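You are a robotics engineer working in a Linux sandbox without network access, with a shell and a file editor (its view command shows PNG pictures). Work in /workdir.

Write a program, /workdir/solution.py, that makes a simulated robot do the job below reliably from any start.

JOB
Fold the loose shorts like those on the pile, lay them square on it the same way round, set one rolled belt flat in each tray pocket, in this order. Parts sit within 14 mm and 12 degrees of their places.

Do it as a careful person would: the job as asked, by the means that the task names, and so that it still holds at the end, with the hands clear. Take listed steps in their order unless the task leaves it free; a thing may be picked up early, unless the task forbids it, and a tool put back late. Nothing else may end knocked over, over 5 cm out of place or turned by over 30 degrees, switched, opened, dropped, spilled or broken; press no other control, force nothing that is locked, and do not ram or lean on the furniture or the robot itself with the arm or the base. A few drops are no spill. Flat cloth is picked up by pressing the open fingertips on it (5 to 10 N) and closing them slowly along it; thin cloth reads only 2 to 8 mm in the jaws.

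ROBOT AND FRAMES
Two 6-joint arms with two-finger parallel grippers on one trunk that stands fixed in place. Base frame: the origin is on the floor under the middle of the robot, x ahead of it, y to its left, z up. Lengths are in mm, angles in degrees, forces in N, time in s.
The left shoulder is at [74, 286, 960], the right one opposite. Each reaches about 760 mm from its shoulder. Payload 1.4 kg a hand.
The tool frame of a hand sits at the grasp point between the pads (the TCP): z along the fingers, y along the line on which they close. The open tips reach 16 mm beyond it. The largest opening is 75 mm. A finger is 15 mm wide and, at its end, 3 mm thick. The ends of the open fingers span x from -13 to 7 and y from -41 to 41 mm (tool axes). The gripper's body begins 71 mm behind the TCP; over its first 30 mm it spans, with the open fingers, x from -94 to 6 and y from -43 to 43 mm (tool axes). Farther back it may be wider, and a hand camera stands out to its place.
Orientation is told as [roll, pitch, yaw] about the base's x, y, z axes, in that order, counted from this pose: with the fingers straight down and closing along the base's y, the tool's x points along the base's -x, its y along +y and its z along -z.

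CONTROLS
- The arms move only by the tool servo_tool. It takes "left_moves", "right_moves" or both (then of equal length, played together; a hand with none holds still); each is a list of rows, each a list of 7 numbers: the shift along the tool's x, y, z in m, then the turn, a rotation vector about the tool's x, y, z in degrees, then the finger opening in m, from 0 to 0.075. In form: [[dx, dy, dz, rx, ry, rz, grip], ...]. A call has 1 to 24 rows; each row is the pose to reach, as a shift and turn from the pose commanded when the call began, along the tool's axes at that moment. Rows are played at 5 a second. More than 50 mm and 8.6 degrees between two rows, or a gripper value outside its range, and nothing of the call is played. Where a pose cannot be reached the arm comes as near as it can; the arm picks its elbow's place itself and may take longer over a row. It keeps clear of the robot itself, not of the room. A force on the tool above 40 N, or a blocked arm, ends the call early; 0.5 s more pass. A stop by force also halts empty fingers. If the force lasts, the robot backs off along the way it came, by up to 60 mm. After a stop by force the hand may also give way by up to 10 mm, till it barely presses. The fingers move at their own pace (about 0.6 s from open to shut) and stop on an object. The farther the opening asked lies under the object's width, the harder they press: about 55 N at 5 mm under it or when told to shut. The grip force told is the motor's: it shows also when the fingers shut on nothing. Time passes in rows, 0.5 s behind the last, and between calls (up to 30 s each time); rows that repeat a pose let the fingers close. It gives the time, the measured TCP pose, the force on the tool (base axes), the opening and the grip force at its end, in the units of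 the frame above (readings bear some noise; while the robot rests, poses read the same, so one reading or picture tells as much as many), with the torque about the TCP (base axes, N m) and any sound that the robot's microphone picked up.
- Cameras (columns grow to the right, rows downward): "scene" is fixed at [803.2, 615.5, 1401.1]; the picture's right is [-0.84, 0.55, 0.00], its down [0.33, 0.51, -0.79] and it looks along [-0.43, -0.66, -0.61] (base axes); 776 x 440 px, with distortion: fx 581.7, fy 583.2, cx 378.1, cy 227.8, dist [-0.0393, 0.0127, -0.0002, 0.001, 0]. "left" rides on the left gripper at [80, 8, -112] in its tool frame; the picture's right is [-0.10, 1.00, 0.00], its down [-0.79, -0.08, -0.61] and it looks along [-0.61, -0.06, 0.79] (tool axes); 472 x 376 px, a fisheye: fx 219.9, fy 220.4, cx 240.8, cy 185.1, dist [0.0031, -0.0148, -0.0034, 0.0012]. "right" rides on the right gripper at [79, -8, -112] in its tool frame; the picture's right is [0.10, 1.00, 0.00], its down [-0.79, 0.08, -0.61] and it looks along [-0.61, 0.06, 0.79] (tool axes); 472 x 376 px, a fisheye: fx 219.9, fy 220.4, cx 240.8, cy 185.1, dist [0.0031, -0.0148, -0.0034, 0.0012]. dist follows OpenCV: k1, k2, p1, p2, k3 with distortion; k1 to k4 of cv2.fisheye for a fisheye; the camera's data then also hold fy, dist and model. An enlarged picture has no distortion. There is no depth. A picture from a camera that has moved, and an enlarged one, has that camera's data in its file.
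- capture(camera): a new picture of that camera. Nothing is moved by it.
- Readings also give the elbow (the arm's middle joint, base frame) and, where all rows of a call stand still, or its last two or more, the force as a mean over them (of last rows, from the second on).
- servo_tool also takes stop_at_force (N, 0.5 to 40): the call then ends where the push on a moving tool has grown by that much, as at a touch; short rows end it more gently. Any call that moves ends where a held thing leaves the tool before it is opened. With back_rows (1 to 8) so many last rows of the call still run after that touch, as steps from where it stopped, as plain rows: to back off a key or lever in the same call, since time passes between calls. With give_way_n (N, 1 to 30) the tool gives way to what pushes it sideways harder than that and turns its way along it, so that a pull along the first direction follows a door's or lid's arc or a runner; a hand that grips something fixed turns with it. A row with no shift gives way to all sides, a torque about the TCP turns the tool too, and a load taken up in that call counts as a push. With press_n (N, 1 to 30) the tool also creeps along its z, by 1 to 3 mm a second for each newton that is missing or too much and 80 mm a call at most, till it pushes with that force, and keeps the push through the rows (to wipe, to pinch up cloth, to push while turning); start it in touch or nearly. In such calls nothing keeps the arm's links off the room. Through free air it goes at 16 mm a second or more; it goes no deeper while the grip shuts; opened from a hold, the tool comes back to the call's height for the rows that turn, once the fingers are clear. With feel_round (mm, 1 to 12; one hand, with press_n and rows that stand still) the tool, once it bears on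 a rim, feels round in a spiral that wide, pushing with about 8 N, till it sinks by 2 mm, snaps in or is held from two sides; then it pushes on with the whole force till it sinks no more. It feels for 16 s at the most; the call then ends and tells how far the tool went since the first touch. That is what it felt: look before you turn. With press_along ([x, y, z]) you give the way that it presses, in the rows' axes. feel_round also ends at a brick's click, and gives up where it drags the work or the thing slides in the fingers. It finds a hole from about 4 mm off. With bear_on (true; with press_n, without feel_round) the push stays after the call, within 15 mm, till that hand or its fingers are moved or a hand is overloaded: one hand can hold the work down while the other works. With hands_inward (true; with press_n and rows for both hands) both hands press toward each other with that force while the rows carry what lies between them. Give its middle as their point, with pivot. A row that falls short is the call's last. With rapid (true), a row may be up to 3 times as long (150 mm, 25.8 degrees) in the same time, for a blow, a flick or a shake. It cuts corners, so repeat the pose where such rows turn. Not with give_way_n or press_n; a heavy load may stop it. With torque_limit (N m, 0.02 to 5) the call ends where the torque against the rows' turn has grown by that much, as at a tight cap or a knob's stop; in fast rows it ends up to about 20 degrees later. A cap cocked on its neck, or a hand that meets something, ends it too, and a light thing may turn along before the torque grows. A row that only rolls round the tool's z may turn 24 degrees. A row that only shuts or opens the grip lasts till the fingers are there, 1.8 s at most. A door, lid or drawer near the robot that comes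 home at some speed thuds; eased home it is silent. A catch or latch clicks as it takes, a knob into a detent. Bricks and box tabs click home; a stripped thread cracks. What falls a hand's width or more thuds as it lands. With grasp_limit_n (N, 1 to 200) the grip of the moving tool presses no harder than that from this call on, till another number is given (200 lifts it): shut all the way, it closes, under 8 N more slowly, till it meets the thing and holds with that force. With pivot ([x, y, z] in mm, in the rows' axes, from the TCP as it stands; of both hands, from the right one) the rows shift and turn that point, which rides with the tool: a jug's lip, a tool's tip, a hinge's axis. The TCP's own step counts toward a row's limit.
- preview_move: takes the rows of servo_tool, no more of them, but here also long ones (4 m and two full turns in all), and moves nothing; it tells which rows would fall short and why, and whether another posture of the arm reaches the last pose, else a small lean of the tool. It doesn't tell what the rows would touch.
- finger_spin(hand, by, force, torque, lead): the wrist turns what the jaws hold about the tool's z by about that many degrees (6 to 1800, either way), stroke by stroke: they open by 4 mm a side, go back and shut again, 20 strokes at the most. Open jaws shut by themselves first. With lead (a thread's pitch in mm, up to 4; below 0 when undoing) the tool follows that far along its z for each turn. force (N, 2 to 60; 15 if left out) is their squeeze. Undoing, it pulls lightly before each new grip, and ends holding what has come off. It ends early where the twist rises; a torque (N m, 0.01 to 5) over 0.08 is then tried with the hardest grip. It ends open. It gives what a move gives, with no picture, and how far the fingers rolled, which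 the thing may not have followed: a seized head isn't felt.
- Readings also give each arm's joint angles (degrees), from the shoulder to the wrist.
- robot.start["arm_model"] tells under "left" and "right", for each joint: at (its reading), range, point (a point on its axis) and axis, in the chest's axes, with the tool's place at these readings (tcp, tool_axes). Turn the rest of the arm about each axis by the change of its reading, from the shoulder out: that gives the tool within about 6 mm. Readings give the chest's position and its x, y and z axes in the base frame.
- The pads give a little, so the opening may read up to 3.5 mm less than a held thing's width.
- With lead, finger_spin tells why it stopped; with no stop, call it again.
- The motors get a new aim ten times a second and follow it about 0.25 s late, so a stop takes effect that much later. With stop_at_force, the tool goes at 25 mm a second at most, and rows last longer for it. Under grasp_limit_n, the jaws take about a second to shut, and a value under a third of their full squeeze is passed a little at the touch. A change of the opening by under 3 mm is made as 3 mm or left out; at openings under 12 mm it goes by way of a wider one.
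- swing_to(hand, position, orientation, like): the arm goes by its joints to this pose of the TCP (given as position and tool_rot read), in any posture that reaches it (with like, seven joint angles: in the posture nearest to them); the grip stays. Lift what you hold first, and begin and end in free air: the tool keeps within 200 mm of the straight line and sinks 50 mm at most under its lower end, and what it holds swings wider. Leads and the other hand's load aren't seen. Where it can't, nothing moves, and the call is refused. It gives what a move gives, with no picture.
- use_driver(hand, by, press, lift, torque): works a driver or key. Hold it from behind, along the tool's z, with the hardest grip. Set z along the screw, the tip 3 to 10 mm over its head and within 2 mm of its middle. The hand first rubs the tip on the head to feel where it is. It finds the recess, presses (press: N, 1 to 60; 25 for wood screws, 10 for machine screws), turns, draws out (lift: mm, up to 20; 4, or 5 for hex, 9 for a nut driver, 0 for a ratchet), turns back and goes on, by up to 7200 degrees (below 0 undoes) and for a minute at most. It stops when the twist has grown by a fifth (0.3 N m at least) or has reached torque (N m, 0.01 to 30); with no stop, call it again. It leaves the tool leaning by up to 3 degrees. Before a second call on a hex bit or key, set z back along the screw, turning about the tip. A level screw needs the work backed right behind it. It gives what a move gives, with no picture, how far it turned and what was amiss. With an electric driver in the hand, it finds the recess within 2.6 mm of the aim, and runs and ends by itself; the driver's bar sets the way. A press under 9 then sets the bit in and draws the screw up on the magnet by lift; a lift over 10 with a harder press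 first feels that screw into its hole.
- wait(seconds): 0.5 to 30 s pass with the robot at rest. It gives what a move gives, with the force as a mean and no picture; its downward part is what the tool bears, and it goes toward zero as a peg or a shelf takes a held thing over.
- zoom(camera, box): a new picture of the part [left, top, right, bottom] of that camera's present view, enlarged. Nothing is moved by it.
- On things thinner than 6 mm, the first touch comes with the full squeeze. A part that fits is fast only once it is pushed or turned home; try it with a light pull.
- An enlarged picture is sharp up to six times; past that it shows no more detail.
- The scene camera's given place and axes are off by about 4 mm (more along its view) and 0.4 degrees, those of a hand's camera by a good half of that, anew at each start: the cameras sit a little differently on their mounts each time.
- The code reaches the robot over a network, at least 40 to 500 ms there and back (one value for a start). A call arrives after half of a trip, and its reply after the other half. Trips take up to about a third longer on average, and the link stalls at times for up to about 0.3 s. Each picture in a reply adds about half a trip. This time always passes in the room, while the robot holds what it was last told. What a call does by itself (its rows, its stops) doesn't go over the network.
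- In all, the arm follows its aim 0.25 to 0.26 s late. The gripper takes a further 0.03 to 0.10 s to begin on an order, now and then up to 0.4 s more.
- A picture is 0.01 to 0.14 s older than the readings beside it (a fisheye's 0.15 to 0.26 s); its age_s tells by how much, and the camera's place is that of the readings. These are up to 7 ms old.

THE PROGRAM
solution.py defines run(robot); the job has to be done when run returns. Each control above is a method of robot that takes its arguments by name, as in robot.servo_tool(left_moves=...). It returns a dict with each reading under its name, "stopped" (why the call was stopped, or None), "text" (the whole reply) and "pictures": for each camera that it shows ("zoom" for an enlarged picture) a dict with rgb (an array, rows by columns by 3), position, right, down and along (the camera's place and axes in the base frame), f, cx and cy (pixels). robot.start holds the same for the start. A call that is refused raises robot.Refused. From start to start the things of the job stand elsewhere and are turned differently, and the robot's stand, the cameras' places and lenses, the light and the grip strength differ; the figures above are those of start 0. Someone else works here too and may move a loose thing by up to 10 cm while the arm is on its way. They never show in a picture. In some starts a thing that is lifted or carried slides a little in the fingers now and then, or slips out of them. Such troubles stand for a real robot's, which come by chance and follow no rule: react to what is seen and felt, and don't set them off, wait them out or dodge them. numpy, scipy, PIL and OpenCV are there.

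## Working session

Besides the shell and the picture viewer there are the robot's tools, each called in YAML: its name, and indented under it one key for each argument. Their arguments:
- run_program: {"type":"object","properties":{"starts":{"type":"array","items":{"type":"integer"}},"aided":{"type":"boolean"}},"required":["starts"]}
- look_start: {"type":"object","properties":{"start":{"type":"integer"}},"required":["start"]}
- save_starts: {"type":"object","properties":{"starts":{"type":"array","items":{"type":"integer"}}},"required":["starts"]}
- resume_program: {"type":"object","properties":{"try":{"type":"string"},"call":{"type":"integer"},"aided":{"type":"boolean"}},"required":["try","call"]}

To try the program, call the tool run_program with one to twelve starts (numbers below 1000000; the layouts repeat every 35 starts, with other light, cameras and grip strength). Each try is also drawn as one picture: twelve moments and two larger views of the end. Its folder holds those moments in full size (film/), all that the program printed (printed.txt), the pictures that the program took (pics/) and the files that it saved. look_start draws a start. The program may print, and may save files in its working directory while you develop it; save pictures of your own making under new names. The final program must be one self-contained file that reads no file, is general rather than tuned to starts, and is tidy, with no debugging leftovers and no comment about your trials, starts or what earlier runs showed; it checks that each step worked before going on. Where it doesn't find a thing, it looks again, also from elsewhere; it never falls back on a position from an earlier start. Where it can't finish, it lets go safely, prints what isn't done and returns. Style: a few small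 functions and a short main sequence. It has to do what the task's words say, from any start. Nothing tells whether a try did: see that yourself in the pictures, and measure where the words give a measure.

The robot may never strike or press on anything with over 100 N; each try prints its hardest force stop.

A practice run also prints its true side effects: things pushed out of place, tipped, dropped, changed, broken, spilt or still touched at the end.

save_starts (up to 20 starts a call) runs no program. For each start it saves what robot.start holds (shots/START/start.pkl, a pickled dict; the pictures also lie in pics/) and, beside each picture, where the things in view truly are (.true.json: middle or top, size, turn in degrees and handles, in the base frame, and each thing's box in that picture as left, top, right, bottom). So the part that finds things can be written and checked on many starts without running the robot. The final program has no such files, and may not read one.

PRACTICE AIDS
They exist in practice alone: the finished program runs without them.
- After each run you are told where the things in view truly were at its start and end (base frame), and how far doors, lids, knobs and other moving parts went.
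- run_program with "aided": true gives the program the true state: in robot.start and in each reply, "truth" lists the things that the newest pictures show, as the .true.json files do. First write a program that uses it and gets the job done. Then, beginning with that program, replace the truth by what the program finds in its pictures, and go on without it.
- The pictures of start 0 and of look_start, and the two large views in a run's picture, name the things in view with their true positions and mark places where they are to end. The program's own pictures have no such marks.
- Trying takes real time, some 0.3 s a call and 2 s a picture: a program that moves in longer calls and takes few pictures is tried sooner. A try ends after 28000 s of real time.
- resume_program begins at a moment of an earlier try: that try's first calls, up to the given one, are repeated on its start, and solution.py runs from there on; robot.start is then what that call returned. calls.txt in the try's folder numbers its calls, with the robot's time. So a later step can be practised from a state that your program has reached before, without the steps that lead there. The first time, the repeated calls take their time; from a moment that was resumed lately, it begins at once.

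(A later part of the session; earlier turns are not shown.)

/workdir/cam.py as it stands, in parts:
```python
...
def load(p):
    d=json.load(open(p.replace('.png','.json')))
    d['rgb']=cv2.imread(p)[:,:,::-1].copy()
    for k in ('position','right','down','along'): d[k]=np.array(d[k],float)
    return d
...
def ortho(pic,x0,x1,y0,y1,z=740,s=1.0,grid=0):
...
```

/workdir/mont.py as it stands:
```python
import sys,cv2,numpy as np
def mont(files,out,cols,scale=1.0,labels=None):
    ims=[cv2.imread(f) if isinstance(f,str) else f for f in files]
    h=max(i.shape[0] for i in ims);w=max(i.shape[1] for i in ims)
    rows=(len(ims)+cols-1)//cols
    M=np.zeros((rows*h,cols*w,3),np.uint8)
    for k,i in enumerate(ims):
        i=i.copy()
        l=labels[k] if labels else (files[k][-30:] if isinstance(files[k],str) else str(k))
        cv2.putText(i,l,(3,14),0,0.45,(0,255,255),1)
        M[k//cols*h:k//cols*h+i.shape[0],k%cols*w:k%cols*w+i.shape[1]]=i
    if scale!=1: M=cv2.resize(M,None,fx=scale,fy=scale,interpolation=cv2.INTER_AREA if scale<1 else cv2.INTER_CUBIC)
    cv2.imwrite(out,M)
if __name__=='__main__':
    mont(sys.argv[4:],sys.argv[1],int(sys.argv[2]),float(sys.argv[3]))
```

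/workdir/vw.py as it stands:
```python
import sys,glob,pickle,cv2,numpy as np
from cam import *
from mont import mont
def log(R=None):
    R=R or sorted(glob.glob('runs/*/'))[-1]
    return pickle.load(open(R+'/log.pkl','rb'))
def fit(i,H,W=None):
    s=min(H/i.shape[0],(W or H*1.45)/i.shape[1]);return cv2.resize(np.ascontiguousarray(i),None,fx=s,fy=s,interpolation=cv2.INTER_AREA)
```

View /workdir/v/a.png

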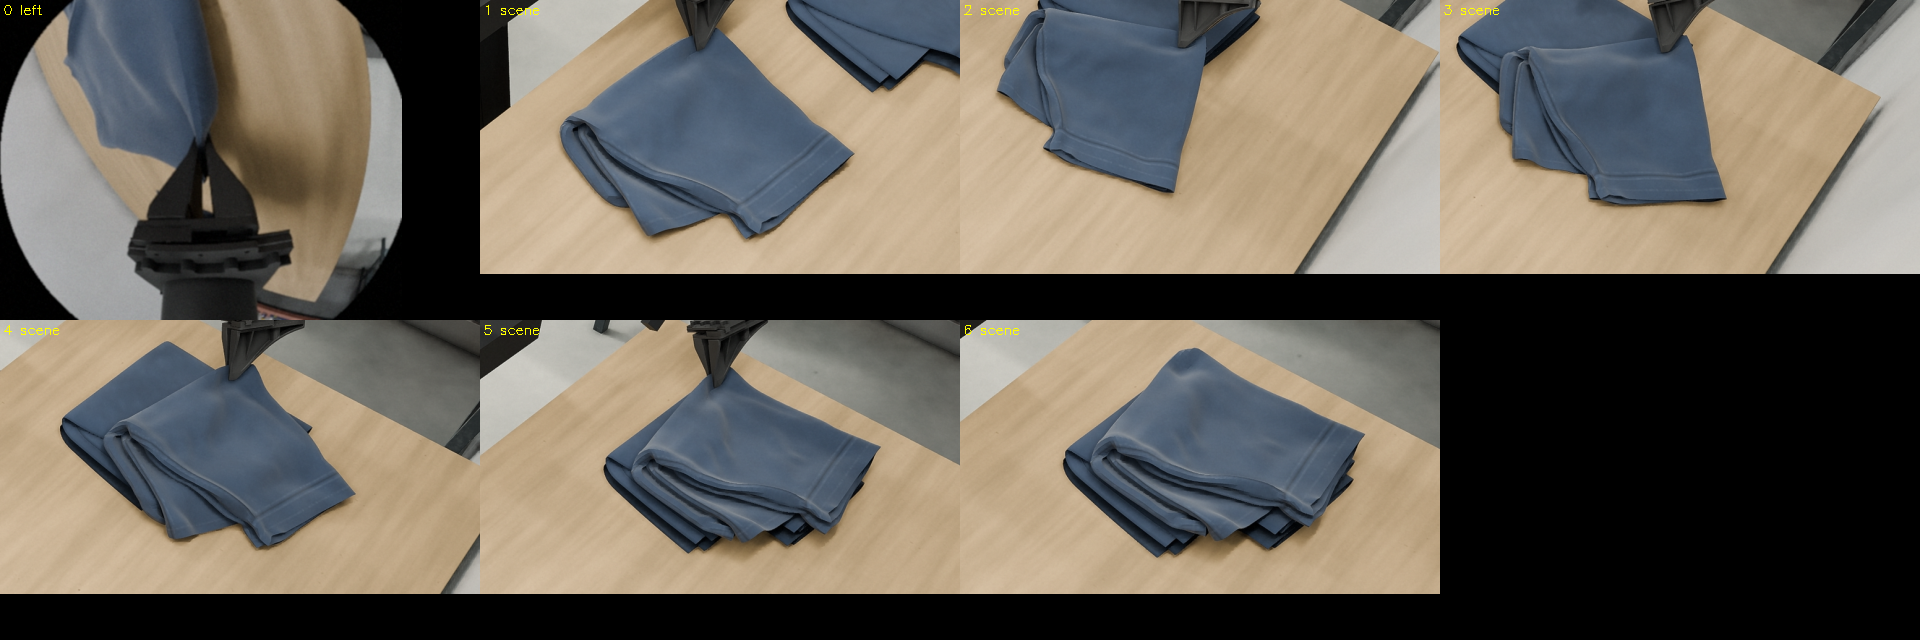

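```bash
cd /workdir; python3 - <<'E'
from vw import *
L=log();p=dict(L[-1]['pic'])
for k in ('position','right','down','along'): p[k]=np.array(p[k],float)
box=(340,740,220,660);s=0.7
im=ortho(p,*box,z=788,s=s,grid=100);im=np.clip(im*1.4,0,255).astype(np.uint8)
a=np.radians(-3);u=np.array([np.cos(a),np.sin(a)]);v=np.array([-u[1],u[0]])
C=np.array([np.array([532,429])+i*139*u+j*158*v for i,j in ((1,1),(1,-1),(-1,-1),(-1,1))])
cv2.polylines(im,[np.c_[(box[3]-C[:,1])/s,(box[1]-C[:,0])/s].astype(np.int32)],1,(0,0,255))
cv2.imwrite('v/a.png',im)
E
```

```text
(no output)
```

View /workdir/v/a.png

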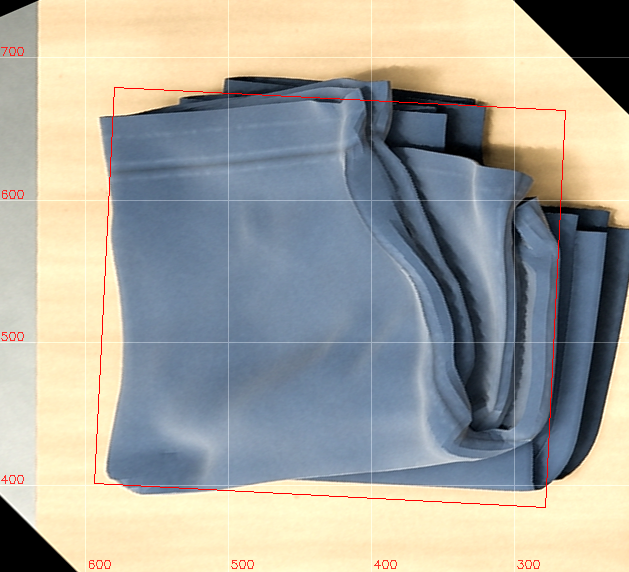

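```bash
cd /workdir; for f in an2.py an3.py an5.py; do echo "### $f"; cat $f; done; grep -l cal.pkl e*.py
```

```text
### an2.py
import pickle,cv2,numpy as np,sys
from cam import *
from kin import *
from scipy.optimize import least_squares
from scipy.ndimage import map_coordinates
np.set_printoptions(precision=2,suppress=True,linewidth=200)
def moved(p,x):
    q=dict(p);R=Rot.from_rotvec(x[:3],degrees=True).as_matrix()
    for k in('right','down','along'): q[k]=R@p[k]
    q['position']=p['position']+x[3:6];return q
X0,Y1=240,700
BELTS=[(352,-369),(323,-481),(530,-169),(359,-256)]
def feats(p):
    im=cv2.GaussianBlur(p['rgb'].astype(np.float32),(0,0),0.7)+3
    s=im.sum(2);w=(im[...,0]-im[...,2])/s
    return im,s/3,w
def usable(uv):
    u,v=uv.T
    return (np.hypot(u-240,v-186)<225)&(v>4)&(v<370)&~((v>148)&(np.abs(u-236)<np.minimum(14+(v-148)*0.75,115)))
def edgepts(p,q,w,lum,rng):
    out=[]
    for k,(a,b,inn) in enumerate([([X0,-900],[X0,Y1],[1,0]),([X0+700,-500],[X0+700,Y1],[-1,0]),([X0,Y1],[X0+700,Y1],[0,-1])]):
        t=np.linspace(0.02,0.98,80 if k<2 else 30)[:,None];P=np.c_[np.array(a)*(1-t)+np.array(b)*t,np.full(len(t),740.)]
        uv=project(q,P);d=project(q,P+np.r_[np.array(b)-a,0]*1e-3)-uv;d/=np.linalg.norm(d,axis=1)[:,None];n=np.c_[-d[:,1],d[:,0]]
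        n*=np.sign(((project(q,P+np.r_[inn,0])-uv)*n).sum(1))[:,None]
        s=np.arange(-rng,rng+.1,.25);S=uv[:,None]+s[None,:,None]*n[:,None]
        pr=map_coordinates(w,[S[...,1],S[...,0]],order=1);L=map_coordinates(lum,[S[...,1],S[...,0]],order=1)
        g=np.zeros_like(pr);g[:,6:-6]=pr[:,12:]-pr[:,:-12];g[:,6:-6]*=(pr[:,12:]>0.07)&(pr[:,12:]<0.27)&(L[:,12:]>60)&(pr[:,:-12]>-0.06)
        i=g.argmax(1);ok=usable(uv)&(g.max(1)>0.04)
        e=uv+s[i][:,None]*n;ok&=usable(e)
        out+=[(k,x) for x in e[ok]]
    return out
def blobs(p,im,lum,w):
    r,g,b=im.transpose(2,0,1)
    tab=np.median(lum[(w>0.08)&(w<0.25)&(lum>50)])
    m=((lum<0.55*tab)&(g>b*0.92)&(g>0.8*r)).astype(np.uint8)
    m=cv2.morphologyEx(m,cv2.MORPH_CLOSE,np.ones((5,5),np.uint8))
    out=[]
    for c in cv2.findContours(m,cv2.RETR_EXTERNAL,cv2.CHAIN_APPROX_NONE)[0]:
        h=cv2.convexHull(c);M=cv2.moments(h)
        if M['m00']>60 and usable(h[:,0]).all(): out.append((M['m10']/M['m00'],M['m01']/M['m00'],M['m00']))
    return np.array(out).reshape(-1,3)
a=np.linspace(0,2*np.pi,24,endpoint=False)
CYL=np.r_[np.c_[26*np.cos(a),26*np.sin(a),0*a+740],np.c_[26*np.cos(a),26*np.sin(a),0*a+776]]
def beltuv(q,b):
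    u=project(q,CYL+[*b,0]);M=cv2.moments(cv2.convexHull((u*16).astype(np.float32)));return np.array([M['m10']/M['m00']/16,M['m01']/M['m00']/16,M['m00']/256])
def resid(q,E,B,x0=X0,y1=Y1,dep=700):
    r=[]
    if E:
        k=np.array([e[0] for e in E]);d=rays(q,np.array([e[1] for e in E]))
        a=np.array([[x0,0,740],[x0+dep,0,740],[0,y1,740.]])[k];t=np.array([[0,1,0],[0,1,0],[1,0,0.]])[k]
        n=np.cross(a-q['position'],t);n/=np.linalg.norm(n,axis=1)[:,None];r=list((n*d).sum(1)*220*0.5)
    for b,uv,off in B: r+=list(project(q,np.r_[b,758.])+off-uv)
    return np.array(r)
def solve(p):
    im,lum,w=feats(p);x=np.zeros(6);bl=blobs(p,im,lum,w)
    for rng in (30,12,5,4):
        q=moved(p,x);E=edgepts(p,q,w,lum,rng);B=[]
        for b in BELTS:
            u=beltuv(q,b)
            if len(bl):
                d=np.linalg.norm(bl[:,:2]-u[:2],axis=1);j=d.argmin()
                if d[j]<rng+3 and 0.7<bl[j,2]/u[2]<1.3: B.append((b,bl[j,:2],u[:2]-project(q,np.r_[b,758.])))
        f=least_squares(lambda x:np.r_[resid(moved(p,x),E,B),x[:3]/4,x[3:]/20],x,loss='cauchy',f_scale=rng/6,x_scale=[1,1,1,8,8,8]);x=f.x
    sd=np.sqrt(np.diag(np.linalg.inv(f.jac.T@f.jac)))
    return x,sd,E,B,np.median(np.abs(f.fun[:-6])) if len(f.fun)>6 else 9
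if __name__=='__main__':
  for s in (5,40,75):
    D=pickle.load(open(f'runs/016_start{s}/cal.pkl','rb'));O=[];ims=[]
    for e in D:
        x,sd,E,B,m=solve(e['pic']);p={k:v for k,v in e['pic'].items() if k!='rgb'}
        O.append(dict(cam=e['cam'],read=e['read'],pic=p,x=x,sd=sd,E=E,B=B))
        if s==5 and len(O)%3==0:print(e['cam'],x,sd,len(E),len(B),round(m,2))
    pickle.dump(O,open(f'v/obs{s}.pkl','wb'))
### an3.py
from an2 import *
def setup(s,h):
    d=pickle.load(open('shots/5/start.pkl','rb'));A=Arm(d,h)
    O=[o for o in pickle.load(open(f'v/obs{s}.pkl','rb')) if o['cam']==h and np.abs(o['x'][:3]).max()<9]
    for o in O:
        q=np.array(o['read'][h+'_joint angles'])[[0,1,3,4,5,6]];o['q']=q
        p,R,ax,pt=A.fk(q,True);o['ax']=ax;o['pt']=pt;o['p']=p;o['R']=R
        # gravity torque: masses at link centres
        ms=[(2,(pt[1]+pt[2])/2,1.3),(3,(pt[2]+pt[3])/2,1.0),(4,pt[4],0.45),(6,p+R@[0,0,-110],0.8),(6,p+R@[80,0,-112],0.06)]
        o['tau']=np.array([sum(ax[j]@np.cross(c-pt[j],[0,0,-9.81*m]) for k,c,m in ms if j<k)/1000 for j in range(6)])
    return A,O
def corr(o,dq,mount=np.zeros(6)):
    dq=np.radians(dq);w=dq@o['ax'];c=o['pic']['position']
    t=(np.cross(o['ax'],c-o['pt'])*dq[:,None]).sum(0)
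    return np.r_[np.degrees(w)+o['R']@mount[:3],t+o['R']@mount[3:]]
if __name__=='__main__':
 for s in (5,40,75):
  for h in ('right','left'):
    A,O=setup(s,h)
    for name,n,fn in [('off',0,lambda o,y:0),('off+comp',6,lambda o,y:y*o['tau']),('off+sign',6,lambda o,y:y*np.tanh(o['tau']/0.1)),('both',12,lambda o,y:y[:6]*o['tau']+y[6:]*np.tanh(o['tau']/0.1))]:
        def res(x): return np.concatenate([resid(moved(o['pic'],corr(o,x[:6]+fn(o,x[12:]),x[6:12])),o['E'],o['B']) for o in O]+[x[:6]/4,x[6:9]/.3,x[9:12]/2,x[12:]/3])
        f=least_squares(res,np.zeros(12+n),loss='soft_l1',f_scale=1,max_nfev=12)
        print(s,h,name,len(O),'med',np.median(np.abs(f.fun)).round(2),'p90',np.percentile(np.abs(f.fun),90).round(2),'off',f.x[:6],'mount',f.x[6:12],f.x[12:])
### an5.py
from an3 import *
def blobs2(rgb):
    L=np.log(cv2.GaussianBlur(rgb.astype(np.float32),(0,0),0.6)+4);a=L[...,0]-L[...,1];c=L[...,1]-L[...,2];lum=L.mean(2)
    m=(a>0.05)&(a<0.4)&(c>0.1)&(c<0.6)&(lum>4.3);a0,c0=np.median(a[m]),np.median(c[m])
    bg=cv2.morphologyEx(lum,cv2.MORPH_CLOSE,np.ones((61,61),np.uint8));l0=np.median(lum[m])
    out=[]
    for mk in ((lum<l0-0.55)&(a-a0<-0.03)&(c-c0>-0.25), (a-a0>0.25)):
        mk=cv2.morphologyEx(mk.astype(np.uint8),cv2.MORPH_CLOSE,np.ones((7,7),np.uint8));o=[]
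        for cc in cv2.findContours(mk,cv2.RETR_EXTERNAL,cv2.CHAIN_APPROX_NONE)[0]:
            h=cv2.convexHull(cc);M=cv2.moments(h)
            if M['m00']>60 and usable(h[:,0]).all(): o.append((M['m10']/M['m00'],M['m01']/M['m00'],M['m00']+cv2.arcLength(h,True)/2))
        out.append(np.array(o).reshape(-1,3))
    return out
t=np.linspace(-75,75,6);sq=np.r_[np.c_[t,0*t+75],np.c_[t,0*t-75],np.c_[0*t+75,t],np.c_[0*t-75,t]]
sq=Rot.from_euler('z',-85,degrees=True).apply(np.c_[sq,0*sq[:,0]]);TR=np.r_[sq+[680,-356,740],sq+[680,-356,762]]
def hull(q,P):
    M=cv2.moments(cv2.convexHull((project(q,P)*16).astype(np.float32)));return np.array([M['m10']/M['m00']/16,M['m01']/M['m00']/16,M['m00']/256])
for s in (5,40,75):
  D=pickle.load(open(f'runs/016_start{s}/cal.pkl','rb'))
  for h in ('right','left'):
    A,O=setup(s,h)
    for o in O:
        e=[e for e in D if e['read']==o['read']][0];o['F']=feats(e['pic']);o['bl']=blobs2(e['pic']['rgb'])
    x=np.zeros(21)
    X=lambda o,x:corr(o,x[:6]+x[12:18]*o['tau'],x[6:12])
    for rng in (0,12,6,4,3):
        if rng:
          for o in O:
            q=moved(o['pic'],X(o,x));o['E']=[e for e in edgepts(None,q,o['F'][2],o['F'][1],rng) if e[0] or q['position'][0]>X0+5];B=[]
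            for b,P,bl in [(b,CYL+[*b,0],o['bl'][0]) for b in BELTS]+[((680,-356),TR,o['bl'][1])]:
                u=hull(q,P)
                if len(bl):
                    d=np.linalg.norm(bl[:,:2]-u[:2],axis=1);j=d.argmin()
                    if d[j]<rng*2+3 and 0.75<bl[j,2]/u[2]<1.25: B.append((b,bl[j,:2],u[:2]-project(q,np.r_[b,758.])))
            o['B']=B
        def res(x): return np.concatenate([resid(moved(o['pic'],X(o,x)),o['E'],o['B'],X0+x[18],Y1+x[19],700+x[20]) for o in O]+[x[:6]/4,x[6:9]/.3,x[9:12]/2,x[12:18]/.2,x[18:]/5])
        f=least_squares(res,x,loss='cauchy',f_scale=0.7,max_nfev=12);x=f.x
    print(s,h,sum(len(o['B']) for o in O),'med',np.median(np.abs(f.fun)).round(2),'p90',np.percentile(np.abs(f.fun),90).round(2),'off',f.x[:6],'mount',f.x[6:12],f.x[12:18],f.x[18:])
print(np.array([o['tau'] for o in O]).mean(0),np.array([o['tau'] for o in O]).std(0))
e6.py
```

```bash
cd /workdir; cat lay.py | head -30; python3 - <<'E'
import json,glob,numpy as np
for s in range(35):
    T={}
    for f in glob.glob(f'shots/{s}/pics/*.true.json'):
        for t in json.load(open(f))['things']: T[(t['name'],tuple(t['centre']))]=t
    g=lambda n:[t for t in T.values() if n in t['name']]
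    c=sorted(t['centre'][:2] for t in g('clip body'))
    tr=g('tray');h=[t for t in g('shorts') if 'own_corners' in t];p=g('folded')
    print(s,'clip',[int(x) for x in c[0]] if c else None,len(c),'tray',[(t['name'][:3],int(t['centre'][0]),int(t['centre'][1]),int(t['yaw'])) for t in tr],'heap',[(t['name'][:3],*map(int,t['centre'][:2])) for t in h],'belts',[tuple(map(int,t['centre'][:2])) for t in g('belt')],'pile',[(*map(int,t['centre'][:2]),int(t['yaw'])) for t in p][:1])
E
```

```text
import json,glob,pickle,numpy as np,cv2
def things(s):
    T={}
    for c in ['scene','left','right']:
        for t in json.load(open(f'shots/{s}/pics/000_{c}.true.json'))['things']: T[(t['name'],tuple(t['centre']))]=t
    for f in glob.glob(f'runs/*_start{s}/survey.json'):
        for e in json.load(open(f)):
            for t in e['truth']: T[(t['name'],tuple(t['centre']))]=t
    return list(T.values())
def rect(c,size,yaw):
    a=np.radians(yaw);R=np.array([[np.cos(a),-np.sin(a)],[np.sin(a),np.cos(a)]])
    return np.array(c[:2])+(np.array([[1,1],[1,-1],[-1,-1],[-1,1]])*np.array(size[:2])/2)@R.T
if __name__=='__main__':
    from mont import mont
    ims=[];k=0.21
    for s in range(35):
        T=things(s);im=np.full((int(1000*k),int(1850*k),3),60,np.uint8)
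        P=lambda p:np.round(np.stack([(1200-np.asarray(p)[...,1])*k,(1000-np.asarray(p)[...,0])*k],-1)).astype(np.int32)
        cl=sorted([t['centre'] for t in T if t['name']=='clip body'])
        if cl:
            x0=cl[0][0]-80;y1=cl[0][1]+1260
            cv2.fillPoly(im,[P([[x0,y1],[x0+700,y1],[x0+700,-900],[x0,-900]])],(150,190,220))
        for t in T:
            n=t['name']
            if 'own_corners' in t: cv2.fillPoly(im,[P(np.array(t['corners'])[:,:2])],(200,140,90));cv2.circle(im,tuple(map(int,P(t['own_corners'][3][:2]))),2,(0,0,255),-1)
            elif 'size' in t: cv2.fillPoly(im,[P(rect(t['centre'],t['size'],t['yaw']))],(120,60,20) if 'folded' in n else (0,110,255) if 'tray' in n else (20,60,40) if 'belt' in n else (200,0,200))
        for y in (300,-300):
            for r in (550,700): cv2.circle(im,tuple(map(int,P([60,y]))),int(r*k),(0,255,0) if y>0 else (0,0,255),1)
        ims.append(im)
    mont(ims,'v/a.png',5,1,[str(i) for i in range(35)])
0 clip [370, -410] 3 tray [('ora', 664, -195, 157)] heap [('blu', 502, 260)] belts [(431, -27), (360, -319), (483, -180), (498, -279)] pile []
1 clip [320, -460] 3 tray [('ora', 676, -133, 76)] heap [('blu', 444, 148)] belts [(535, -155), (409, -327), (328, -203), (423, -213)] pile []
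2 clip [220, -360] 3 tray [('ora', 600, 76, -22)] heap [('blu', 331, 276)] belts [(284, -268), (427, -108), (430, 30), (310, 85)] pile []
3 clip [320, -360] 3 tray [('ora', 614, -12, 131)] heap [('blu', 500, 282)] belts [(330, -115), (430, -13), (313, -243), (508, -263)] pile []
4 clip [270, -210] 3 tray [('ora', 530, 102, -158)] heap [('blu', 482, 461)] belts [(285, 20), (454, -127), (346, 235), (377, 70)] pile []
5 clip [320, -560] 3 tray [('ora', 680, -356, -85)] heap [('blu', 489, 44)] belts [(352, -369), (323, -481), (530, -169), (359, -256)] pile []
6 clip [320, -210] 3 tray [('ora', 599, 197, -8)] heap [('blu', 404, 463)] belts [(391, 131), (455, -28), (309, -52), (603, 49)] pile []
7 clip [320, -460] 3 tray [('ora', 680, -228, 126)] heap [('blu', 488, 158)] belts [(377, -166), (342, -361), (575, -41), (510, -334)] pile []
8 clip [320, -360] 3 tray [('ora', 596, -174, 155)] heap [('blu', 517, 260)] belts [(428, -244), (323, -264), (327, -2), (432, 82)] pile []
9 clip [270, -310] 3 tray [('ora', 534, -118, -9)] heap [('blu', 383, 352)] belts [(322, 100), (395, -97), (319, -8), (334, -220)] pile []
10 clip [270, -410] 3 tray [('ora', 614, -135, -95)] heap [('blu', 437, 167)] belts [(306, 24), (260, -297), (292, -119), (464, -262)] pile []
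11 clip [320, -360] 3 tray [('ora', 674, 34, 38)] heap [('blu', 479, 314)] belts [(409, -151), (336, -44), (543, -214), (355, -257)] pile []
12 clip [370, -410] 3 tray [('ora', 747, -97, -113)] heap [('blu', 535, 284)] belts [(395, -151), (405, -302), (400, 39), (551, -195)] pile []
13 clip [370, -410] 3 tray [('ora', 579, -93, 10)] heap [('blu', 450, 246)] belts [(419, -195), (395, -308), (378, 27), (521, -307)] pile []
14 clip [270, -160] 3 tray [('ora', 658, 125, -70)] heap [('blu', 492, 488)] belts [(300, 254), (263, -30), (369, 88), (509, -71)] pile []
15 clip [270, -310] 3 tray [('ora', 711, 2, 65)] heap [('blu', 442, 362)] belts [(361, 126), (326, -63), (469, 34), (516, -161)] pile []
16 clip [270, -310] 3 tray [('ora', 613, -162, -125)] heap [('blu', 350, 335)] belts [(411, 159), (405, -221), (422, -103), (358, 3)] pile []
17 clip [320, -360] 3 tray [('ora', 724, -49, 15)] heap [('blu', 416, 258)] belts [(321, 72), (312, -195), (543, -31), (416, -244)] pile []
18 clip [220, -260] 3 tray [('ora', 554, -72, 17)] heap [('blu', 365, 428)] belts [(393, -68), (310, -4), (228, -153), (465, 175)] pile []
19 clip [270, -410] 3 tray [('ora', 605, -24, 45)] heap [('blu', 412, 277)] belts [(336, -3), (253, -312), (403, -312), (306, -187)] pile []
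20 clip [320, -360] 3 tray [('ora', 659, -167, 42)] heap [('blu', 395, 304)] belts [(368, -118), (354, 42), (479, -50), (502, -238)] pile []
21 clip [370, -410] 3 tray [('ora', 646, -152, -175)] heap [('blu', 585, 247)] belts [(499, 32), (377, -104), (593, -330), (389, -337)] pile []
22 clip [270, -310] 3 tray [('ora', 642, -19, 121)] heap [('blu', 482, 320)] belts [(483, 75), (491, -180), (252, 149), (316, -206)] pile []
23 clip [370, -410] 3 tray [('ora', 632, -178, 131)] heap [('blu', 461, 229)] belts [(388, 63), (355, -198), (414, -71), (459, -311)] pile []
24 clip [320, -360] 2 tray [('ora', 601, 13, 62)] heap [('blu', 399, 269)] belts [(312, 94), (395, -290), (464, -196), (337, -72)] pile []
25 clip [320, -360] 3 tray [('ora', 678, -60, 129)] heap [('blu', 535, 323)] belts [(428, 27), (312, -273), (330, -106), (495, -82)] pile []
26 clip [270, -410] 3 tray [('ora', 506, -256, -172)] heap [('blu', 386, 301)] belts [(602, -121), (361, -302), (277, 46), (420, -67)] pile []
27 clip [270, -210] 3 tray [('ora', 638, -7, -34)] heap [('blu', 439, 445)] belts [(449, 199), (281, -120), (395, 19), (283, -32)] pile []
28 clip [270, -310] 3 tray [('ora', 556, 72, 130)] heap [('blu', 367, 330)] belts [(382, 168), (331, -210), (300, 7), (399, 31)] pile []
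29 clip [320, -360] 3 tray [('ora', 592, -219, 131)] heap [('blu', 398, 303)] belts [(396, 69), (380, -262), (316, -114), (512, -6)] pile []
30 clip [370, -160] 3 tray [('ora', 703, 32, -54)] heap [('blu', 477, 528)] belts [(357, -5), (500, -77), (539, 293), (503, 212)] pile []
31 clip [320, -210] 3 tray [('ora', 565, 185, -83)] heap [('blu', 517, 449)] belts [(392, 267), (324, -1), (356, 89), (379, -128)] pile []
32 clip [320, -360] 3 tray [('ora', 609, 56, -57)] heap [('blu', 541, 312)] belts [(388, -31), (322, -139), (574, -252), (500, -153)] pile []
33 clip [320, -360] 3 tray [('ora', 625, -221, 128)] heap [('blu', 452, 312)] belts [(410, -126), (336, -287), (473, 33), (450, -200)] pile []
34 clip [270, -210] 3 tray [('ora', 597, -38, 92)] heap [('blu', 348, 417)] belts [(507, 123), (272, -118), (387, -27), (356, 198)] pile []
```

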